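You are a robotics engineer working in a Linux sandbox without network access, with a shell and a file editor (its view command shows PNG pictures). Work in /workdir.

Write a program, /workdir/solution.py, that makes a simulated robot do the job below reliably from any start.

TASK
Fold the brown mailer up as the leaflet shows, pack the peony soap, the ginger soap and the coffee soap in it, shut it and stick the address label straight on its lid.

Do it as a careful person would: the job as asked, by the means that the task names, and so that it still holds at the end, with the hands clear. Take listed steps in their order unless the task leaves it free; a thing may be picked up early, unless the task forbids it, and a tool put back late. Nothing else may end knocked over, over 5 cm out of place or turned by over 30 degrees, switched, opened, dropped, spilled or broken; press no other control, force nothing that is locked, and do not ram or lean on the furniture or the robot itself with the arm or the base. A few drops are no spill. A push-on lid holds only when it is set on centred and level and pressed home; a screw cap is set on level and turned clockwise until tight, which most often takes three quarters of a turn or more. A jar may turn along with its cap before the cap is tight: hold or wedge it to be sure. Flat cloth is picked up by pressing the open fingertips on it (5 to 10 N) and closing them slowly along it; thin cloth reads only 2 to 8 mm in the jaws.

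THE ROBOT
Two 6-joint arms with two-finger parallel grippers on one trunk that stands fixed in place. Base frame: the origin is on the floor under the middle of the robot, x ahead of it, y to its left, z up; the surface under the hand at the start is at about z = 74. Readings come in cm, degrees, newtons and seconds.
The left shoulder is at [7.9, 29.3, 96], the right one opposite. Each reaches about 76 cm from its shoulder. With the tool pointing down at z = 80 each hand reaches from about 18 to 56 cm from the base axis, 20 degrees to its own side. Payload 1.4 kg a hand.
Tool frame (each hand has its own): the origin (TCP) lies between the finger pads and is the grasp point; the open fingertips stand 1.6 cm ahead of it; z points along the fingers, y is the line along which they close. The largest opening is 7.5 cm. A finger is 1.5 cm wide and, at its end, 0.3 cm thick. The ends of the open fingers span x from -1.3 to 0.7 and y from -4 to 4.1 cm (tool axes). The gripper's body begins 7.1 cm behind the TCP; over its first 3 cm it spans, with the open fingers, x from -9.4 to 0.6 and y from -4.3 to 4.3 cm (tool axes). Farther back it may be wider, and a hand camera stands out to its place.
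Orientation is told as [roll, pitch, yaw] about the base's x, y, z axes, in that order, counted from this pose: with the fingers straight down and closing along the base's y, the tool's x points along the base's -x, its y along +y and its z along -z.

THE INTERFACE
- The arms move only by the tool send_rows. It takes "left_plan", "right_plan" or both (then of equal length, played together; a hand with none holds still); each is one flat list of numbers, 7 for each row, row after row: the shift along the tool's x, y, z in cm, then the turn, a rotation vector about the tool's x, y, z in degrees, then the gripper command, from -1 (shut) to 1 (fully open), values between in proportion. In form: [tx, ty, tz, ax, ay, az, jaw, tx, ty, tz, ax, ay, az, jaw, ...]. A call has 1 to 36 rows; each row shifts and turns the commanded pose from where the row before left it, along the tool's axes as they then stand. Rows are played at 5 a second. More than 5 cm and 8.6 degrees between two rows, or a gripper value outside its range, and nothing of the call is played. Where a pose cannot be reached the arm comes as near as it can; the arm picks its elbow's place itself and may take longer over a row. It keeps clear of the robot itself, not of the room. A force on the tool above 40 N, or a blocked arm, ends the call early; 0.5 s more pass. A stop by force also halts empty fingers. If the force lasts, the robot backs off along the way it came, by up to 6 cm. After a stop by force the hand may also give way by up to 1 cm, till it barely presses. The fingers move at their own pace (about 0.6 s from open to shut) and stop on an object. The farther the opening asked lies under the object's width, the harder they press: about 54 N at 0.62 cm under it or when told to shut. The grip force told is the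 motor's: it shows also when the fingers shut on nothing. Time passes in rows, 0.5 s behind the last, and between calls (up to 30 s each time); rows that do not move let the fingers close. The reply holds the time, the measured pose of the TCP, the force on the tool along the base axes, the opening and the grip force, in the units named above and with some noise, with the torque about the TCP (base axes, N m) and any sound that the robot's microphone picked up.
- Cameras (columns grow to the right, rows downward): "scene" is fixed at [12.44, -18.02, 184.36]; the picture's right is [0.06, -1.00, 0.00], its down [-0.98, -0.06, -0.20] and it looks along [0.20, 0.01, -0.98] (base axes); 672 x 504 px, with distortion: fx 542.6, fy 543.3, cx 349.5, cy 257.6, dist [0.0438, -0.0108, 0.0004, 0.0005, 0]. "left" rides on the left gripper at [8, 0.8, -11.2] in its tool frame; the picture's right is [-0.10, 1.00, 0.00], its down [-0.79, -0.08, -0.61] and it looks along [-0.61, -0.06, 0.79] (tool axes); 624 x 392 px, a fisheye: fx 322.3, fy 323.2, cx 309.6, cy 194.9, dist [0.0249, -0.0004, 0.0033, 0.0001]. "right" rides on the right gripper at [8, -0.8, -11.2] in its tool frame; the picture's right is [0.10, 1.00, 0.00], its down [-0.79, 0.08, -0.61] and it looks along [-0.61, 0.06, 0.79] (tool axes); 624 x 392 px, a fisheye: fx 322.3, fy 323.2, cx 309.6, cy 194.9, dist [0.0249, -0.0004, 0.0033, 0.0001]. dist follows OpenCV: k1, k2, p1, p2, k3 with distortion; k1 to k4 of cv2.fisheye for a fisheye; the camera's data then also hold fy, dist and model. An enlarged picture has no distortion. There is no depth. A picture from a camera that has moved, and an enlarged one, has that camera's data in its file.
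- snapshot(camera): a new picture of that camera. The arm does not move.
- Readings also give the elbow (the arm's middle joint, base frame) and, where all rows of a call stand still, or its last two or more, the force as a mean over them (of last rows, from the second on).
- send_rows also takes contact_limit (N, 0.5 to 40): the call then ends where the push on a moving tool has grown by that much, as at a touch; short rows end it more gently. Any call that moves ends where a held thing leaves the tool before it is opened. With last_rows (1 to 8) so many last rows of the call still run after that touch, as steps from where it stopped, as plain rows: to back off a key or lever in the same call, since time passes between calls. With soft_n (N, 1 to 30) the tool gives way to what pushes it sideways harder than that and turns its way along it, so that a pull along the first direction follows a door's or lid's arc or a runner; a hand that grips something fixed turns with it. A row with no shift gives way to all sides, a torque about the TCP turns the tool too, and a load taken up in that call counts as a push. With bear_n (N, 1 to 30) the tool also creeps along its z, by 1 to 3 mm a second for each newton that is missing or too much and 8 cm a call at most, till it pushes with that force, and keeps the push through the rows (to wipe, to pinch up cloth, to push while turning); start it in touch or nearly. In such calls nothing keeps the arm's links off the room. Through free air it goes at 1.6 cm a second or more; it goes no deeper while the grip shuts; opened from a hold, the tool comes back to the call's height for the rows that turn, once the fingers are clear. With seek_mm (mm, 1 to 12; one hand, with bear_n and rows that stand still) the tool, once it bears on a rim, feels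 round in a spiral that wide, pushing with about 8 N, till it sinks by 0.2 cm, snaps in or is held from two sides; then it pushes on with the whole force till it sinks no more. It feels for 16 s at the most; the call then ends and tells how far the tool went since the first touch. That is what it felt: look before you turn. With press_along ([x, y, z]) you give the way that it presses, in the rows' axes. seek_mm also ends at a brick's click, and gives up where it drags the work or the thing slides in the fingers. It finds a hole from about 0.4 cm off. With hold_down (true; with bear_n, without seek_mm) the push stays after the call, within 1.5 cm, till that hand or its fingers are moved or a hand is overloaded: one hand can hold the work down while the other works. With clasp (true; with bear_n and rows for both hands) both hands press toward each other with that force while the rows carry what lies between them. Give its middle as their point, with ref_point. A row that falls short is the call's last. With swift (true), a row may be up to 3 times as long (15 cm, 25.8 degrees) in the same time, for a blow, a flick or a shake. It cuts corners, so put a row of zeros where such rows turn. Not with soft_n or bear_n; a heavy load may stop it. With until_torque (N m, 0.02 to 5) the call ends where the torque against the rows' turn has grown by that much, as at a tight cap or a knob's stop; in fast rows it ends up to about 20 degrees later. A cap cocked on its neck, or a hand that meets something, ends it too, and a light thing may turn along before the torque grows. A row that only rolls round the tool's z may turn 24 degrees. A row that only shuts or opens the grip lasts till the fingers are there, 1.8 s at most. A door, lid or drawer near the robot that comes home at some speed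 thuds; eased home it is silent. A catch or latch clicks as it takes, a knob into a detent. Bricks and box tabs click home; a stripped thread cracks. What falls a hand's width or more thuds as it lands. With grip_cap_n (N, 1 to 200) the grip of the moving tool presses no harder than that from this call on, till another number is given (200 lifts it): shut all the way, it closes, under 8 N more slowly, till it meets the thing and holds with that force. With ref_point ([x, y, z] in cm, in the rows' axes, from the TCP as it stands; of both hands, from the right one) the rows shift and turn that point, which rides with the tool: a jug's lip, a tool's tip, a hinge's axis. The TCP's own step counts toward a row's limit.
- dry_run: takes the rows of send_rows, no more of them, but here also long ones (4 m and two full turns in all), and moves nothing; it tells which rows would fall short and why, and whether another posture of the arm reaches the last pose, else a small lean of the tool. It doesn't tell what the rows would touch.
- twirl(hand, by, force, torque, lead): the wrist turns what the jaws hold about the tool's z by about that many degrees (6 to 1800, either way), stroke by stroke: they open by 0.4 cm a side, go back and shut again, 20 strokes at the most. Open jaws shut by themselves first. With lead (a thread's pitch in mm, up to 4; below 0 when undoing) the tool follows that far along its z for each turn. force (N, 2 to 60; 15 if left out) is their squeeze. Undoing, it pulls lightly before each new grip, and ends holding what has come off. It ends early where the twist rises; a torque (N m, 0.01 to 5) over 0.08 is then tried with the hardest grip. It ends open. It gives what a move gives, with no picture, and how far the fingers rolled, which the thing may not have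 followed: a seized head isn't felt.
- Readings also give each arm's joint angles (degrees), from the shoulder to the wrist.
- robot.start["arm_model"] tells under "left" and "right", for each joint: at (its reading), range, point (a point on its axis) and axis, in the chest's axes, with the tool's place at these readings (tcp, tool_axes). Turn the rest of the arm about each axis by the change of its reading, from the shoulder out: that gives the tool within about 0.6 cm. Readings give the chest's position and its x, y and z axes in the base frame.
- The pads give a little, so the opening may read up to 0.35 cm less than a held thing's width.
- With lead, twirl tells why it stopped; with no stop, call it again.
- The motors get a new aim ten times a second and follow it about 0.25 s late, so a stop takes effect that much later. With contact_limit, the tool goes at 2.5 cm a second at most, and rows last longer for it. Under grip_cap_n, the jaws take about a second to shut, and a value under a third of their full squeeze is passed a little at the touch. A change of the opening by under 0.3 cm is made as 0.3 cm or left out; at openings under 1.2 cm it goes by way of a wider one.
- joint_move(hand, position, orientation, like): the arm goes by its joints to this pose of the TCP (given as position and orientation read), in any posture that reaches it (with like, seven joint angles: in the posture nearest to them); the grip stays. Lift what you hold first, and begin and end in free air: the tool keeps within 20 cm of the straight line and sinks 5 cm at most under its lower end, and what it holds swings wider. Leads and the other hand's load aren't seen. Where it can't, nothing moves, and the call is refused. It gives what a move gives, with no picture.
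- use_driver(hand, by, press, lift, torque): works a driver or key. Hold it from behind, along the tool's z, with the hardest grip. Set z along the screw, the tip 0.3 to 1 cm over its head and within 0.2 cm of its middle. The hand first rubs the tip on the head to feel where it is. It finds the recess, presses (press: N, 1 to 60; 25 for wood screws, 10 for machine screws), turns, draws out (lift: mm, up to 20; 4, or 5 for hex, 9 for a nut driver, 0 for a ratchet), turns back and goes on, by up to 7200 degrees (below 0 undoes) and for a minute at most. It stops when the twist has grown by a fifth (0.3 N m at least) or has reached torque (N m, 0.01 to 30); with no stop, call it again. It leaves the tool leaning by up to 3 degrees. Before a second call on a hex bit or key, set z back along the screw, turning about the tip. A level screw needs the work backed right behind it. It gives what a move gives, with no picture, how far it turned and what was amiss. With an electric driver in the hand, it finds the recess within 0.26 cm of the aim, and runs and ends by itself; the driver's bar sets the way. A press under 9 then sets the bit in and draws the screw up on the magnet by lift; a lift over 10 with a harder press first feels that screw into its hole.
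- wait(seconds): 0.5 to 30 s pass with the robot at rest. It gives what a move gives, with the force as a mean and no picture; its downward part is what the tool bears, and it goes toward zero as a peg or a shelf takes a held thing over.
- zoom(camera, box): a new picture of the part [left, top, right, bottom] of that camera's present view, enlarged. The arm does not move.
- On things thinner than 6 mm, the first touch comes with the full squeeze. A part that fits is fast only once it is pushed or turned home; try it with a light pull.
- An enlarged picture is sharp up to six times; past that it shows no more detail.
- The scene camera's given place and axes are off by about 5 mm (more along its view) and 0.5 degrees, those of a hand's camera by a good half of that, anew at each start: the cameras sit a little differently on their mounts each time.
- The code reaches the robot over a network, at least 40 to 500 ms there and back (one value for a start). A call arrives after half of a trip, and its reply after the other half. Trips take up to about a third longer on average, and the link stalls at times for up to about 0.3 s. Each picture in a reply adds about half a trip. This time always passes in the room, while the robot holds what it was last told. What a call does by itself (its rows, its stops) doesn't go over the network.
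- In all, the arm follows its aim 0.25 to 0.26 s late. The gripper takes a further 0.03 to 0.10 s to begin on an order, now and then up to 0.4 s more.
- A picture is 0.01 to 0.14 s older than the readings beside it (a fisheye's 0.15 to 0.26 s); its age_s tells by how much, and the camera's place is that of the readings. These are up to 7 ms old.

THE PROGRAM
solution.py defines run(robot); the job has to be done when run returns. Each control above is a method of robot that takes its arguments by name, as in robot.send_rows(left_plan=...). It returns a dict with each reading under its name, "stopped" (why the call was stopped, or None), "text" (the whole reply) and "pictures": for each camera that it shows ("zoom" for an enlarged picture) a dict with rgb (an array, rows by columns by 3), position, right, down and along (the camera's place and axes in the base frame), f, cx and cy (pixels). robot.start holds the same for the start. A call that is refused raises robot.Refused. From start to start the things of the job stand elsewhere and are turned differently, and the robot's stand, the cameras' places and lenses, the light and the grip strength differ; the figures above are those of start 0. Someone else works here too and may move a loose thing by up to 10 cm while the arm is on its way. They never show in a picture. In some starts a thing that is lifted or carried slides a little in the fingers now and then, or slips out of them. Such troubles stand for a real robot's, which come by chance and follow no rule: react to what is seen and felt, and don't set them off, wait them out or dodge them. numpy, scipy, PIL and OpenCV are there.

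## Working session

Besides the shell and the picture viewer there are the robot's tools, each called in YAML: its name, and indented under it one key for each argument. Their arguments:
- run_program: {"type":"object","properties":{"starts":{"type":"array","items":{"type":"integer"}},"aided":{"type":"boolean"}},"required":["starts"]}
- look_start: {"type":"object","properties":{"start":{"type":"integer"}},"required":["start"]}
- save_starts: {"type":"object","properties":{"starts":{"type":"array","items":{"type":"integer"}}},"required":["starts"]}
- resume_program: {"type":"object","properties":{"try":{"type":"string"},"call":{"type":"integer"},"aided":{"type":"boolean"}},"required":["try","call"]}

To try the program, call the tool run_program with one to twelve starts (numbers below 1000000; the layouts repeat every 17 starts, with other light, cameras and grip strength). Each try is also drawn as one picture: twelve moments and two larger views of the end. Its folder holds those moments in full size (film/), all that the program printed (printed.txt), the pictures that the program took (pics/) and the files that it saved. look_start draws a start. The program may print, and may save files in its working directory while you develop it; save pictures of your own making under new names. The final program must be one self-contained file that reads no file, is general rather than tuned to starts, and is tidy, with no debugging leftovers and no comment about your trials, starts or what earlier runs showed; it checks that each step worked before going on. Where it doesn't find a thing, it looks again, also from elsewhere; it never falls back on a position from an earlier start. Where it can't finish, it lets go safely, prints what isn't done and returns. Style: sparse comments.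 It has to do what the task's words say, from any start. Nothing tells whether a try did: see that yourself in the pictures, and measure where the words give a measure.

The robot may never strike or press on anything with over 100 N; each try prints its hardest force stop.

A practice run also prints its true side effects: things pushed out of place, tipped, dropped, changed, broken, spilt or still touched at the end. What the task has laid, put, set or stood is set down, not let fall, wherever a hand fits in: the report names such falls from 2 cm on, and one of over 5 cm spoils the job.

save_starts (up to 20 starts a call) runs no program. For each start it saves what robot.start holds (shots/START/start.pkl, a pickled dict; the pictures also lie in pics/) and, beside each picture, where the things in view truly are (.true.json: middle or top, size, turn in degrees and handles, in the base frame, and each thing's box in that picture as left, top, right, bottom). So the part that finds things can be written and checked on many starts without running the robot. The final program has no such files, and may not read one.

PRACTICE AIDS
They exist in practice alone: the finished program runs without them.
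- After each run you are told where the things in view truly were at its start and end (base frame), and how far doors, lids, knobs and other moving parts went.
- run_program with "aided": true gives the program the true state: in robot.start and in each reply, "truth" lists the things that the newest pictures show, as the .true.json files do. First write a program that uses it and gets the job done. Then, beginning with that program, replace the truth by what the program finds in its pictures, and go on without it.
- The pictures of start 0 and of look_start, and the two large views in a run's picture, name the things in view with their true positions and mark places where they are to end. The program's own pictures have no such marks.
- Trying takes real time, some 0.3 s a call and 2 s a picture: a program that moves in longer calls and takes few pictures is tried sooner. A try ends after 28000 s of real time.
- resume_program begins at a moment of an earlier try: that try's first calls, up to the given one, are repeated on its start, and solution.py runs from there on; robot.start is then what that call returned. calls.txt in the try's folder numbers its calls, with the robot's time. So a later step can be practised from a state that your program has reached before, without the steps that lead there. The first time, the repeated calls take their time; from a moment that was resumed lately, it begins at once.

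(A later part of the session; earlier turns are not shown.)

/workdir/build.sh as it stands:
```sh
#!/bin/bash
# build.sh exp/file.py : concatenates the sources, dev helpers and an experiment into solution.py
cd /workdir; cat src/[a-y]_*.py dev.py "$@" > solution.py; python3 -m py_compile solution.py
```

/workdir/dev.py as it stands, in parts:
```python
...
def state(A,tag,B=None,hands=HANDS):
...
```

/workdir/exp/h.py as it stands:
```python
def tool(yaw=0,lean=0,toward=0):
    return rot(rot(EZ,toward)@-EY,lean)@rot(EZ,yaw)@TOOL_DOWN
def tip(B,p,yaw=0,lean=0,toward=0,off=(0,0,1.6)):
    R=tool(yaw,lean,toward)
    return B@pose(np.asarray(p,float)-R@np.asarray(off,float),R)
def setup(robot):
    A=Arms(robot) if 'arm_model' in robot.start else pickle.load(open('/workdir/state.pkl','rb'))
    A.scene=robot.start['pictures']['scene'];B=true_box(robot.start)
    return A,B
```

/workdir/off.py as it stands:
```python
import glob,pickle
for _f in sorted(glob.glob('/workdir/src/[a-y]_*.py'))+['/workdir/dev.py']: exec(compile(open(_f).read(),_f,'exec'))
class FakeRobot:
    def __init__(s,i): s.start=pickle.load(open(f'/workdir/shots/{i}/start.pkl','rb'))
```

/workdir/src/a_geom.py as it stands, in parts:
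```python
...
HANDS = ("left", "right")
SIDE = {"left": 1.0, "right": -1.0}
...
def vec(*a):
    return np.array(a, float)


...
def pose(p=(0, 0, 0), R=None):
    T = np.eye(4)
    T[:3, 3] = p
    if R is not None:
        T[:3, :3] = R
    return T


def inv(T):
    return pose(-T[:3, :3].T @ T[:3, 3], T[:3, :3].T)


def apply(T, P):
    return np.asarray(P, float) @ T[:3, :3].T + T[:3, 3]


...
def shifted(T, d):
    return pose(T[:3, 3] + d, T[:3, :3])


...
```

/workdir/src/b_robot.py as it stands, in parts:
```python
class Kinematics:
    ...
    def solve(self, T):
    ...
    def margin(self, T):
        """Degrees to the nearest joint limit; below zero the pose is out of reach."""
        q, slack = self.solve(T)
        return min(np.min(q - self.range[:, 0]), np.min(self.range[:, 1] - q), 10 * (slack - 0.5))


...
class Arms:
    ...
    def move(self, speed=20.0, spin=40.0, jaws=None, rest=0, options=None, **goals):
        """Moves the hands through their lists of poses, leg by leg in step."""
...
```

run_program:
  starts: [7]
  aided: true

```text
start 7: the program ran to its end; ended at 46 s after 20 calls; force stops 0; side effects: parcel is still touched; picture: runs/014_start7/film.png
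truly, at the start (base frame, cm): brown mailer middle [41.6, 1.4, 74.1], turned -86.0 degrees; peony soap middle [32.1, 31.6, 75.0], turned -152.0 degrees; brown mailer inside top [42.0, 1.4, 74.3], turned -86.0 degrees; ginger soap middle [64.1, 34.7, 75.0], turned 90.0 degrees; coffee soap middle [45.1, 31.7, 75.0], turned -13.0 degrees; address label middle [32.9, -31.5, 81.6], turned -106.0 degrees; foot bung middle [34.0, -45.5, 75.7], turned -90.0 degrees; label feeder middle [38.0, -32.9, 77.7], turned -106.0 degrees; mould pipe middle [34.0, -55.0, 79.5], turned 0.0 degrees; brown mailer left inner wall middle [40.0, 23.0, 74.1], turned to 0.0 degrees (shut 90.0, open 0.0); brown mailer left wall top middle [40.2, 19.3, 74.1], turned to 0.0 degrees (shut 90.0, open 0.0); foot bung middle [43.5, -45.5, 75.7], turned -90.0 degrees; mould pipe middle [43.5, -55.0, 79.5], turned 0.0 degrees; brown mailer left front ear middle [31.5, 13.8, 74.1], turned to -0.0 degrees (shut 90.0, open 0.0); brown mailer left outer wall middle [40.5, 15.6, 74.1], turned to -0.0 degrees (shut 90.0, open 0.0); brown mailer left back ear middle [49.7, 15.2, 74.1], turned to 0.0 degrees (shut 90.0, open 0.0)
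truly, at the end (base frame, cm): brown mailer middle [41.6, 1.5, 74.1], turned -86.0 degrees; peony soap middle [32.1, 31.6, 75.0], turned -152.0 degrees; brown mailer inside top [42.0, 1.6, 74.3], turned -86.0 degrees; ginger soap middle [64.1, 34.7, 75.0], turned 90.0 degrees; coffee soap middle [45.1, 31.7, 75.0], turned -13.0 degrees; address label middle [32.9, -31.5, 81.6], turned -106.0 degrees; brown mailer right outer wall middle [42.7, -12.7, 74.2], turned to 0.1 degrees (shut 90.0, open 0.0); brown mailer right wall top middle [43.0, -16.4, 74.2], turned to -0.0 degrees (shut 90.0, open 0.0); brown mailer right back ear middle [51.7, -10.9, 74.2], turned to 0.0 degrees (shut 90.0, open 0.0); brown mailer right front ear middle [33.4, -12.3, 74.2], turned to 0.0 degrees (shut 90.0, open 0.0); brown mailer right inner wall middle [43.2, -20.1, 74.2], turned to -0.0 degrees (shut 90.0, open 0.0); brown mailer back wall middle [50.9, 2.2, 74.1], turned to 0.0 degrees (shut 90.0, open 0.0); brown mailer front wall middle [32.3, 0.8, 74.2], turned to 0.0 degrees (shut 90.0, open 0.0); brown mailer left wall top middle [40.2, 19.5, 74.2], turned to 0.7 degrees (shut 90.0, open 0.0); brown mailer left inner wall middle [39.9, 23.1, 74.3], turned to 0.8 degrees (shut 90.0, open 0.0); brown mailer left outer wall middle [40.5, 15.7, 74.2], turned to 0.0 degrees (shut 90.0, open 0.0)
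truly, parts that move: brown mailer left inner wall turns from 90 (shut) to 0 (open) degrees: 0 at the start, 0 to 0.9 on the way, 0.8 at the end; brown mailer left wall top turns from 90 (shut) to 0 (open) degrees: 0 at the start, -0.1 to 0.7 on the way, 0.7 at the end; brown mailer left front ear turns from 90 (shut) to 0 (open) degrees: -0 at the start, -0 to -0 on the way, -0 at the end; brown mailer left outer wall turns from 90 (shut) to 0 (open) degrees: -0 at the start, -0 to 0.1 on the way, 0 at the end; brown mailer left back ear turns from 90 (shut) to 0 (open) degrees: 0 at the start, 0 to 0 on the way, -0 at the end; brown mailer right outer wall turns from 90 (shut) to 0 (open) degrees: -0 at the start, -0 to 0.1 on the way, 0.1 at the end; brown mailer right wall top turns from 90 (shut) to 0 (open) degrees: 0 at the start, 0 to 0 on the way, -0 at the end; brown mailer right front ear turns from 90 (shut) to 0 (open) degrees: -0 at the start, -0 to -0 on the way, 0 at the end
push tip[-0.06 24.7  -0.05] lean 5.9 r 13.90 f[-6.4  4.3  2.5] t=10.5 M[41.6, 1.4, 74.1] -86.0 0 
a20 tip[-0.04 23.79  4.33] lean 6.6 r 13.64 f[ 0.1  0.8 -2.8] t=12.0 M[41.6, 1.4, 74.1] -86.0 0 
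a30 tip[-0.23 22.55  6.23] lean 7.1 r 13.23 f[-0.2  0.8 -3.7] t=13.2 M[41.6, 1.4, 74.1] -86.0 0 
a40 tip[-0.11 21.19  8.06] lean 7.2 r 13.07 f[ 0.5 -0.4 -3.4] t=14.3 M[41.6, 1.4, 74.1] -86.0 0 
off tip[ 0.57 21.57 15.09] lean 7.7 r 18.43 f[ 0.2 -1.4 -1.8] t=15.6 M[41.6, 1.4, 74.1] -86.0 0 
push tip[ 0.01 24.76 -0.07] lean 5.8 r 13.97 f[-5.3  5.1  3.4] t=20.7 M[41.6, 1.4, 74.1] -86.0 0 
a60 tip[ 0.12 17.68 11.1 ] lean 7.3 r 12.94 f[ 0.   0.4 -3.1] t=23.0 M[41.6, 1.4, 74.1] -86.0 0 
off tip[ 0.06 21.69 14.83] lean 7.2 r 18.29 f[ 0.5  0.  -1.7] t=24.4 M[41.6, 1.5, 74.1] -86.0 0 
push tip[ 0.05 24.68 -0.08] lean 5.9 r 13.88 f[-6.3  4.4  2.4] t=29.4 M[41.6, 1.5, 74.1] -86.0 0 
a60 tip[ 0.28 17.7  11.53] lean 7.4 r 13.32 f[ 0.3  0.  -2.1] t=31.8 M[41.6, 1.5, 74.1] -86.0 0 li1 lt1
off tip[ 0.04 21.77 14.9 ] lean 7.2 r 18.40 f[-1.1 -0.7 -4.1] t=33.1 M[41.6, 1.5, 74.1] -86.0 0 li1 lt1
wait tip[-0.18 22.09 15.16] lean 7.1 r 18.79 f[ 0.4  0.  -2.5] t=45.3 M[41.6, 1.5, 74.1] -86.0 0 li1 lt1
```

```bash
cd /workdir; cat > src/d_camera.py <<'E'


class Camera:
    """A picture with its lens model; T is the camera's pose (right, down, along)."""

    def __init__(self, picture):
        self.rgb = picture["rgb"]
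        u, _, v = np.linalg.svd(np.array([picture["right"], picture["down"], picture["along"]]).T)
        self.T = pose(picture["position"], u @ v)
        self.f = vec(picture["f"], picture.get("fy", picture["f"]))
        self.c = vec(picture["cx"], picture["cy"])
        self.fisheye = picture.get("model") == "fisheye"
        self.dist = np.array(picture.get("dist", np.zeros(5)), float)
        self.size = vec(self.rgb.shape[1], self.rgb.shape[0])

    def pixels(self, P):
        """Pixels of points given in the camera's own frame."""
        k = self.dist
        if self.fisheye:
            r = np.maximum(np.hypot(P[..., 0], P[..., 1]), 1e-9)
            t = np.arctan2(r, P[..., 2])
            t2 = t * t
            xy = P[..., :2] * (t * (1 + t2 * (k[0] + t2 * (k[1] + t2 * (k[2] + t2 * k[3])))) / r)[..., None]
        else:
            xy = np.clip(P[..., :2] / np.maximum(P[..., 2:], 1e-3), -1.3, 1.3)
            x, y = xy[..., 0], xy[..., 1]
            r2 = x * x + y * y
            g = 1 + r2 * (k[0] + r2 * (k[1] + r2 * k[4]))
            xy = np.stack([x * g + 2 * k[2] * x * y + k[3] * (r2 + 2 * x * x),
                           y * g + k[2] * (r2 + 2 * y * y) + 2 * k[3] * x * y], -1)
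        return xy * self.f + self.c

    def project(self, P):
        return self.pixels(apply(inv(self.T), P))

    def inside(self, uv, border=2):
        return np.all((uv >= border) & (uv <= self.size - 1 - border), -1)

    def rays(self, uv):
        """Unit rays through pixels, in the camera's own frame."""
        K = np.array([[self.f[0], 0, self.c[0]], [0, self.f[1], self.c[1]], [0, 0, 1]])
        undistort = cv2.fisheye.undistortPoints if self.fisheye else cv2.undistortPoints
        xy = undistort(np.asarray(uv, float).reshape(-1, 1, 2), K, self.dist)[:, 0]
        d = np.column_stack([xy, np.ones(len(xy))])
        return d / np.linalg.norm(d, axis=1, keepdims=True)

    def on_plane(self, uv, z):
        d = self.rays(uv) @ self.T[:3, :3].T
        return self.T[:3, 3] + d * ((z - self.T[2, 3]) / d[:, 2:])

    def sample(self, P, image=None):
        """The picture resampled at a grid of points, and where that grid is in view."""
        uv = self.project(P).astype(np.float32)
        image = self.rgb if image is None else image
        return cv2.remap(image, uv[..., 0], uv[..., 1], cv2.INTER_LINEAR), self.inside(uv)
E
python3 - <<'E'
exec(open('/workdir/off.py').read())
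S=4
X,Y=np.meshgrid(np.arange(95,5,-1/S),np.arange(60,-60,-1/S),indexing='ij')
ims=[]
for i in range(17):
    c=Camera(FakeRobot(i).start['pictures']['scene'])
    im,ok=c.sample(np.stack([X,Y,74+0*X],-1));im[~ok]=0;im=im[...,::-1].copy()
    for x in range(10,95,10):
        for y in range(-50,60,10): cv2.circle(im,((60-y)*S,(95-x)*S),2 if (x!=40 and y) else 3,(0,255,255) if (x!=40 and y) else (0,0,255),-1)
    cv2.putText(im,str(i),(5,25),0,.9,(0,0,255),2)
    ims.append(im)
ims+=[ims[0]*0]*3
cv2.imwrite('pics/a.png',np.vstack([np.hstack(ims[k*4:k*4+4]) for k in range(5)]))
E
```

```text
(no output)
```

View /workdir/pics/a.png

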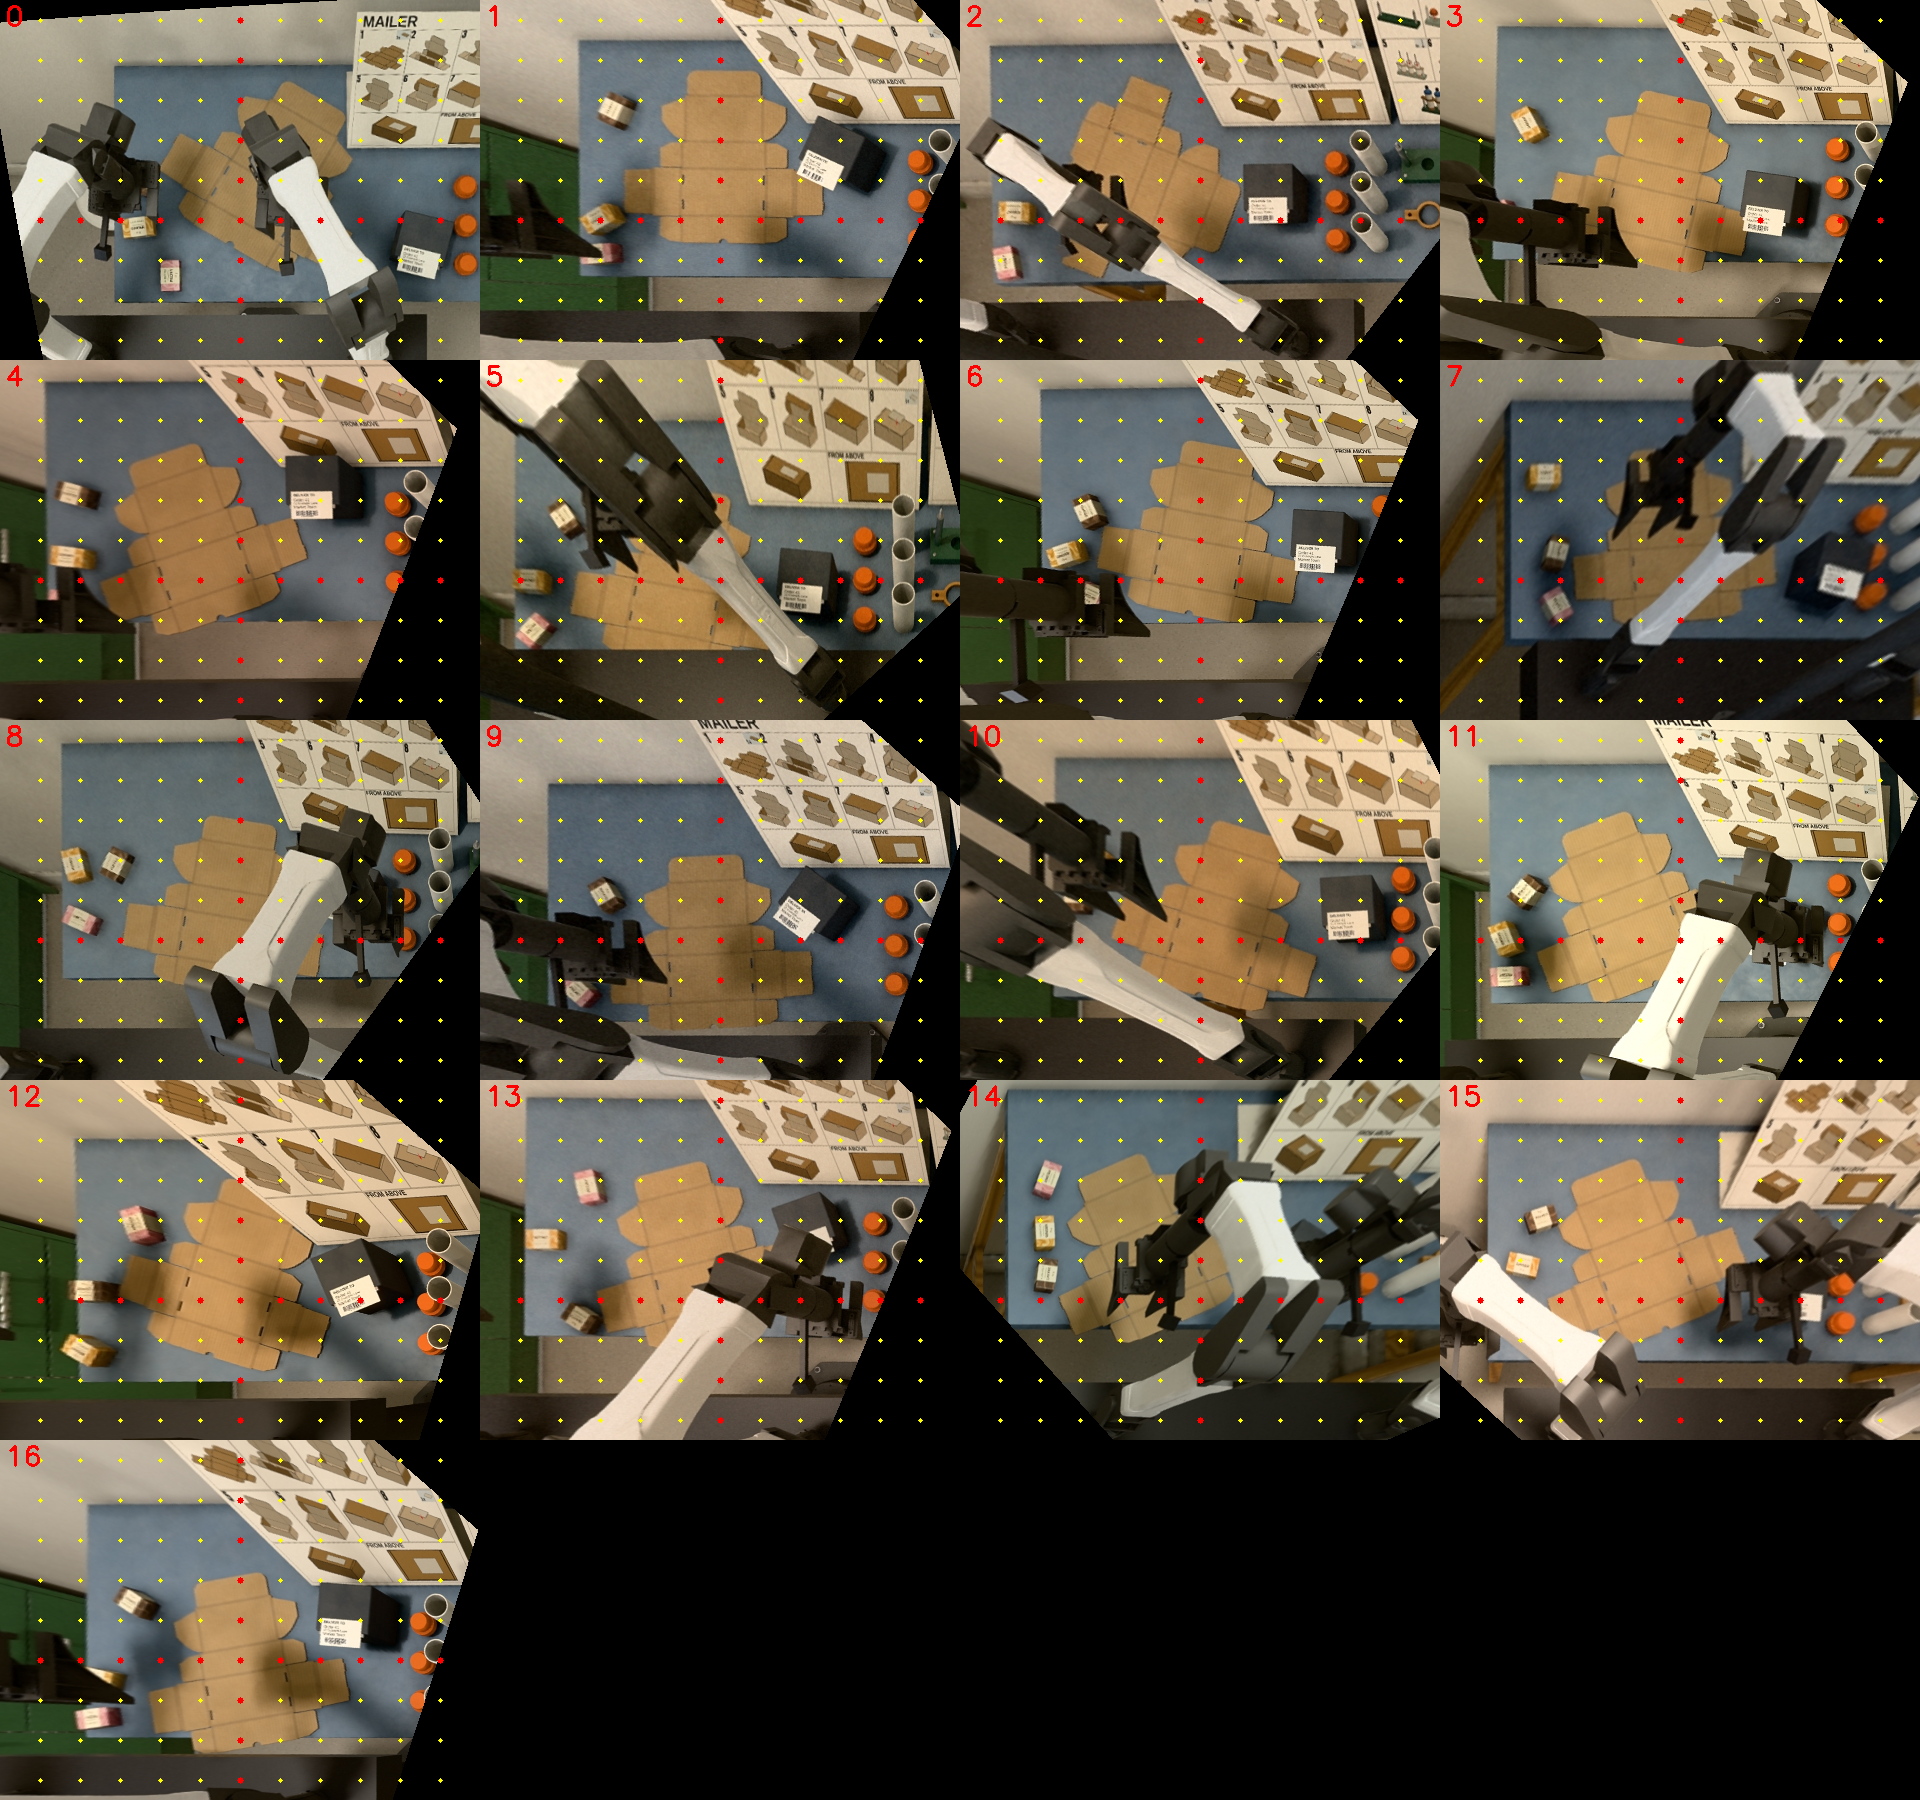

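```bash
cd /workdir
cat > exp/e5.py <<'E'
def run(robot):
    A,B=setup(robot)
    rng=np.random.default_rng(int(B[0,3]*10))
    log=[]
    Bc=pose([38,B[1,3],74])
    def rnd(h):
        s=SIDE[h]
        while True:
            T=tip(Bc,[rng.uniform(-4,12),s*rng.uniform(11,20),rng.uniform(8,16)],-s*rng.uniform(-20,110),rng.uniform(0,35),-s*rng.uniform(20,120))
            if A.kin[h].margin(T)>8: return T
    for i in range(14):
        G={h:rnd(h) for h in HANDS}
        for k in range(3):
            if k: G={h:shifted(G[h],rng.uniform(-1.5,1.5,3)*k) for h in HANDS}
            q0={h:A.kin[h].solve(A.aim[h])[0] for h in HANDS}
            ok=A.move(**G,speed=20 if k==0 else 8,rest=0,jaws={h:[1,-1][i%2] for h in HANDS})
            r1=A.reply
            if not ok: state(A,'short');break
            A.reply=robot.wait(seconds=1)
            log.append(dict(q0=q0,aim=dict(A.aim),r1={k:v for k,v in r1.items() if k!='pictures'},r2=A.reply))
        if not ok: break
        log[-1]['pics']={h:robot.snapshot(camera=h)['pictures'][h] for h in HANDS}
    pickle.dump(dict(log=log,start=robot.start),open('log.pkl','wb'))
    print('done',len(log))
E
./build.sh exp/h.py exp/e5.py
```

```text
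(no output)
```

run_program:
  starts: [7,3,10]
  aided: true

```text
start 7: the program ran to its end; ended at 173 s after 112 calls; force stops 0; side effects: none; picture: runs/015_start7/film.png
truly, at the start (base frame, cm): brown mailer middle [41.6, 1.4, 74.1], turned -86.0 degrees; peony soap middle [32.1, 31.6, 75.0], turned -152.0 degrees; brown mailer inside top [42.0, 1.4, 74.3], turned -86.0 degrees; ginger soap middle [64.1, 34.7, 75.0], turned 90.0 degrees; coffee soap middle [45.1, 31.7, 75.0], turned -13.0 degrees; address label middle [32.9, -31.5, 81.6], turned -106.0 degrees; foot bung middle [34.0, -45.5, 75.7], turned -90.0 degrees; label feeder middle [38.0, -32.9, 77.7], turned -106.0 degrees; mould pipe middle [34.0, -55.0, 79.5], turned 0.0 degrees; brown mailer left inner wall middle [40.0, 23.0, 74.1], turned to 0.0 degrees (shut 90.0, open 0.0); brown mailer left wall top middle [40.2, 19.3, 74.1], turned to 0.0 degrees (shut 90.0, open 0.0); foot bung middle [43.5, -45.5, 75.7], turned -90.0 degrees; mould pipe middle [43.5, -55.0, 79.5], turned 0.0 degrees; brown mailer left front ear middle [31.5, 13.8, 74.1], turned to -0.0 degrees (shut 90.0, open 0.0); brown mailer left outer wall middle [40.5, 15.6, 74.1], turned to -0.0 degrees (shut 90.0, open 0.0); brown mailer left back ear middle [49.7, 15.2, 74.1], turned to 0.0 degrees (shut 90.0, open 0.0)
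truly, at the end (base frame, cm): brown mailer middle [41.6, 1.4, 74.1], turned -86.0 degrees; peony soap middle [32.1, 31.6, 75.0], turned -152.0 degrees; brown mailer inside top [42.0, 1.4, 74.3], turned -86.0 degrees; ginger soap middle [64.1, 34.7, 75.0], turned 90.0 degrees; coffee soap middle [45.1, 31.7, 75.0], turned -13.0 degrees; address label middle [32.9, -31.5, 81.6], turned -106.0 degrees; brown mailer left wall top middle [40.2, 19.3, 74.1], turned to 0.0 degrees (shut 90.0, open 0.0); brown mailer left inner wall middle [40.0, 23.0, 74.1], turned to 0.0 degrees (shut 90.0, open 0.0); brown mailer left outer wall middle [40.5, 15.6, 74.1], turned to -0.0 degrees (shut 90.0, open 0.0); brown mailer right outer wall middle [42.6, -12.8, 74.1], turned to -0.0 degrees (shut 90.0, open 0.0); brown mailer right wall top middle [42.9, -16.5, 74.1], turned to 0.0 degrees (shut 90.0, open 0.0); brown mailer left back ear middle [49.7, 15.2, 74.1], turned to 0.0 degrees (shut 90.0, open 0.0); brown mailer right inner wall middle [43.2, -20.2, 74.1], turned to 0.0 degrees (shut 90.0, open 0.0); brown mailer right back ear middle [51.7, -11.0, 74.1], turned to 0.0 degrees (shut 90.0, open 0.0); brown mailer right front ear middle [33.4, -12.4, 74.1], turned to -0.0 degrees (shut 90.0, open 0.0); brown mailer left front ear middle [31.5, 13.8, 74.1], turned to -0.0 degrees (shut 90.0, open 0.0)
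truly, parts that move: brown mailer left inner wall turns from 90 (shut) to 0 (open) degrees: 0 at the start, 0 to 0 on the way, 0 at the end; brown mailer left wall top turns from 90 (shut) to 0 (open) degrees: 0 at the start, 0 to 0 on the way, 0 at the end; brown mailer left front ear turns from 90 (shut) to 0 (open) degrees: -0 at the start, -0 to -0 on the way, -0 at the end; brown mailer left outer wall turns from 90 (shut) to 0 (open) degrees: -0 at the start, -0 to -0 on the way, -0 at the end; brown mailer left back ear turns from 90 (shut) to 0 (open) degrees: 0 at the start, 0 to 0 on the way, 0 at the end; brown mailer right wall top turns from 90 (shut) to 0 (open) degrees: 0 at the start, 0 to 0 on the way, 0 at the end; brown mailer right inner wall turns from 90 (shut) to 0 (open) degrees: 0 at the start, 0 to 0 on the way, 0 at the end; brown mailer right outer wall turns from 90 (shut) to 0 (open) degrees: -0 at the start, -0 to -0 on the way, -0 at the end
done 42

start 3: the program ran to its end; ended at 131 s after 112 calls; force stops 0; side effects: none; picture: runs/015_start3/film.png
truly, at the start (base frame, cm): brown mailer middle [41.8, 7.2, 74.1], turned -102.0 degrees; peony soap middle [40.3, 41.7, 75.0], turned -148.0 degrees; brown mailer inside top [42.2, 7.1, 74.3], turned -102.0 degrees; ginger soap middle [63.7, 36.7, 75.0], turned 29.0 degrees; coffee soap middle [35.3, 30.9, 75.0], turned -54.0 degrees; address label middle [38.8, -25.7, 81.6], turned -98.0 degrees; brown mailer right front ear middle [30.1, -3.8, 74.1], turned to -0.0 degrees (shut 90.0, open 0.0); brown mailer left front ear middle [35.6, 21.9, 74.1], turned to -0.0 degrees (shut 90.0, open 0.0); brown mailer right outer wall middle [38.9, -6.8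, 74.1], turned to -0.0 degrees (shut 90.0, open 0.0); brown mailer right wall top middle [38.1, -10.4, 74.1], turned to 0.0 degrees (shut 90.0, open 0.0); brown mailer front wall middle [32.8, 9.1, 74.1], turned to 0.0 degrees (shut 90.0, open 0.0); brown mailer right inner wall middle [37.3, -14.0, 74.1], turned to 0.0 degrees (shut 90.0, open 0.0); brown mailer left wall top middle [45.6, 24.7, 74.1], turned to 0.0 degrees (shut 90.0, open 0.0); brown mailer left outer wall middle [44.8, 21.1, 74.1], turned to -0.0 degrees (shut 90.0, open 0.0); brown mailer left inner wall middle [46.4, 28.3, 74.1], turned to 0.0 degrees (shut 90.0, open 0.0); brown mailer right back ear middle [48.1, -7.6, 74.1], turned to 0.0 degrees (shut 90.0, open 0.0)
truly, at the end (base frame, cm): brown mailer middle [41.8, 7.2, 74.1], turned -102.0 degrees; brown mailer inside top [42.2, 7.1, 74.3], turned -102.0 degrees; ginger soap middle [63.7, 36.7, 75.0], turned 29.0 degrees; coffee soap middle [35.3, 30.9, 75.0], turned -54.0 degrees; address label middle [38.8, -25.7, 81.6], turned -98.0 degrees; brown mailer left outer wall middle [44.8, 21.1, 74.1], turned to -0.0 degrees (shut 90.0, open 0.0); brown mailer left wall top middle [45.6, 24.7, 74.1], turned to 0.0 degrees (shut 90.0, open 0.0); brown mailer left back ear middle [53.6, 18.1, 74.1], turned to 0.0 degrees (shut 90.0, open 0.0); brown mailer left inner wall middle [46.4, 28.3, 74.1], turned to 0.0 degrees (shut 90.0, open 0.0); brown mailer right back ear middle [48.1, -7.6, 74.1], turned to 0.0 degrees (shut 90.0, open 0.0); brown mailer left front ear middle [35.6, 21.9, 74.1], turned to -0.0 degrees (shut 90.0, open 0.0); brown mailer right lid wing middle [57.3, -8.7, 74.1], turned to 0.0 degrees (shut 90.0, open 0.0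); brown mailer right wall top middle [38.1, -10.4, 74.1], turned to 0.0 degrees (shut 90.0, open 0.0); brown mailer right outer wall middle [38.9, -6.8, 74.1], turned to -0.0 degrees (shut 90.0, open 0.0); brown mailer back wall middle [51.0, 5.2, 74.1], turned to -0.0 degrees (shut 90.0, open 0.0); brown mailer right inner wall middle [37.3, -14.0, 74.1], turned to 0.0 degrees (shut 90.0, open 0.0)
truly, parts that move: brown mailer right front ear turns from 90 (shut) to 0 (open) degrees: -0 at the start, -0 to -0 on the way, -0 at the end; brown mailer left front ear turns from 90 (shut) to 0 (open) degrees: -0 at the start, -0 to -0 on the way, -0 at the end; brown mailer right outer wall turns from 90 (shut) to 0 (open) degrees: -0 at the start, -0 to -0 on the way, -0 at the end; brown mailer right wall top turns from 90 (shut) to 0 (open) degrees: 0 at the start, 0 to 0 on the way, 0 at the end; brown mailer front wall turns from 90 (shut) to 0 (open) degrees: 0 at the start, 0 to 0 on the way, 0 at the end; brown mailer right inner wall turns from 90 (shut) to 0 (open) degrees: 0 at the start, 0 to 0 on the way, 0 at the end; brown mailer left wall top turns from 90 (shut) to 0 (open) degrees: 0 at the start, 0 to 0 on the way, 0 at the end; brown mailer left outer wall turns from 90 (shut) to 0 (open) degrees: -0 at the start, -0 to -0 on the way, -0 at the end
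done 42

start 10: the program ran to its end; ended at 130 s after 112 calls; force stops 0; side effects: none; picture: runs/015_start10/film.png
truly, at the start (base frame, cm): brown mailer middle [37.3, -3.3, 74.1], turned -107.0 degrees; peony soap middle [35.1, 31.4, 75.0], turned -165.0 degrees; brown mailer inside top [37.7, -3.4, 74.3], turned -107.0 degrees; ginger soap middle [59.8, 26.1, 75.0], turned -124.0 degrees; coffee soap middle [49.0, 29.2, 75.0], turned -1.0 degrees; address label middle [38.6, -40.0, 81.6], turned -86.0 degrees; brown mailer right outer wall middle [33.2, -16.9, 74.1], turned to -0.0 degrees (shut 90.0, open 0.0); brown mailer front wall middle [28.4, -0.6, 74.1], turned to 0.0 degrees (shut 90.0, open 0.0); brown mailer right front ear middle [24.7, -13.2, 74.1], turned to -0.0 degrees (shut 90.0, open 0.0); brown mailer right wall top middle [32.1, -20.5, 74.1], turned to 0.0 degrees (shut 90.0, open 0.0); brown mailer back wall middle [46.2, -6.0, 74.1], turned to -0.0 degrees (shut 90.0, open 0.0); brown mailer right back ear middle [42.3, -18.5, 74.1], turned to 0.0 degrees (shut 90.0, open 0.0); brown mailer right inner wall middle [31.0, -24.0, 74.1], turned to 0.0 degrees (shut 90.0, open 0.0); brown mailer left front ear middle [32.3, 11.9, 74.1], turned to -0.0 degrees (shut 90.0, open 0.0); brown mailer left outer wall middle [41.4, 10.3, 74.1], turned to -0.0 degrees (shut 90.0, open 0.0); brown mailer right lid wing middle [51.4, -20.3, 74.1], turned to 0.0 degrees (shut 90.0, open 0.0)
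truly, at the end (base frame, cm): brown mailer middle [37.3, -3.3, 74.1], turned -107.0 degrees; peony soap middle [35.1, 31.4, 75.0], turned -165.0 degrees; brown mailer inside top [37.7, -3.4, 74.3], turned -107.0 degrees; ginger soap middle [59.8, 26.1, 75.0], turned -124.0 degrees; coffee soap middle [49.0, 29.2, 75.0], turned -1.0 degrees; address label middle [38.6, -40.0, 81.6], turned -86.0 degrees; brown mailer left front ear middle [32.3, 11.9, 74.1], turned to -0.0 degrees (shut 90.0, open 0.0); brown mailer left outer wall middle [41.4, 10.3, 74.1], turned to -0.0 degrees (shut 90.0, open 0.0); brown mailer left wall top middle [42.5, 13.9, 74.1], turned to 0.0 degrees (shut 90.0, open 0.0); brown mailer right wall top middle [32.1, -20.5, 74.1], turned to 0.0 degrees (shut 90.0, open 0.0); brown mailer right outer wall middle [33.2, -16.9, 74.1], turned to -0.0 degrees (shut 90.0, open 0.0); brown mailer right inner wall middle [31.0, -24.0, 74.1], turned to 0.0 degrees (shut 90.0, open 0.0); brown mailer left inner wall middle [43.5, 17.4, 74.1], turned to 0.0 degrees (shut 90.0, open 0.0); brown mailer front wall middle [28.4, -0.6, 74.1], turned to 0.0 degrees (shut 90.0, open 0.0); brown mailer right back ear middle [42.3, -18.5, 74.1], turned to 0.0 degrees (shut 90.0, open 0.0); brown mailer left back ear middle [49.8, 6.6, 74.1], turned to 0.0 degrees (shut 90.0, open 0.0)
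truly, parts that move: brown mailer right outer wall turns from 90 (shut) to 0 (open) degrees: -0 at the start, -0 to -0 on the way, -0 at the end; brown mailer front wall turns from 90 (shut) to 0 (open) degrees: 0 at the start, 0 to 0 on the way, 0 at the end; brown mailer right front ear turns from 90 (shut) to 0 (open) degrees: -0 at the start, -0 to -0 on the way, -0 at the end; brown mailer right wall top turns from 90 (shut) to 0 (open) degrees: 0 at the start, 0 to 0 on the way, 0 at the end; brown mailer back wall turns from 90 (shut) to 0 (open) degrees: -0 at the start, -0 to -0 on the way, -0 at the end; brown mailer right back ear turns from 90 (shut) to 0 (open) degrees: 0 at the start, 0 to 0 on the way, 0 at the end; brown mailer right inner wall turns from 90 (shut) to 0 (open) degrees: 0 at the start, 0 to 0 on the way, 0 at the end; brown mailer left front ear turns from 90 (shut) to 0 (open) degrees: -0 at the start, -0 to -0 on the way, -0 at the end
done 42
```

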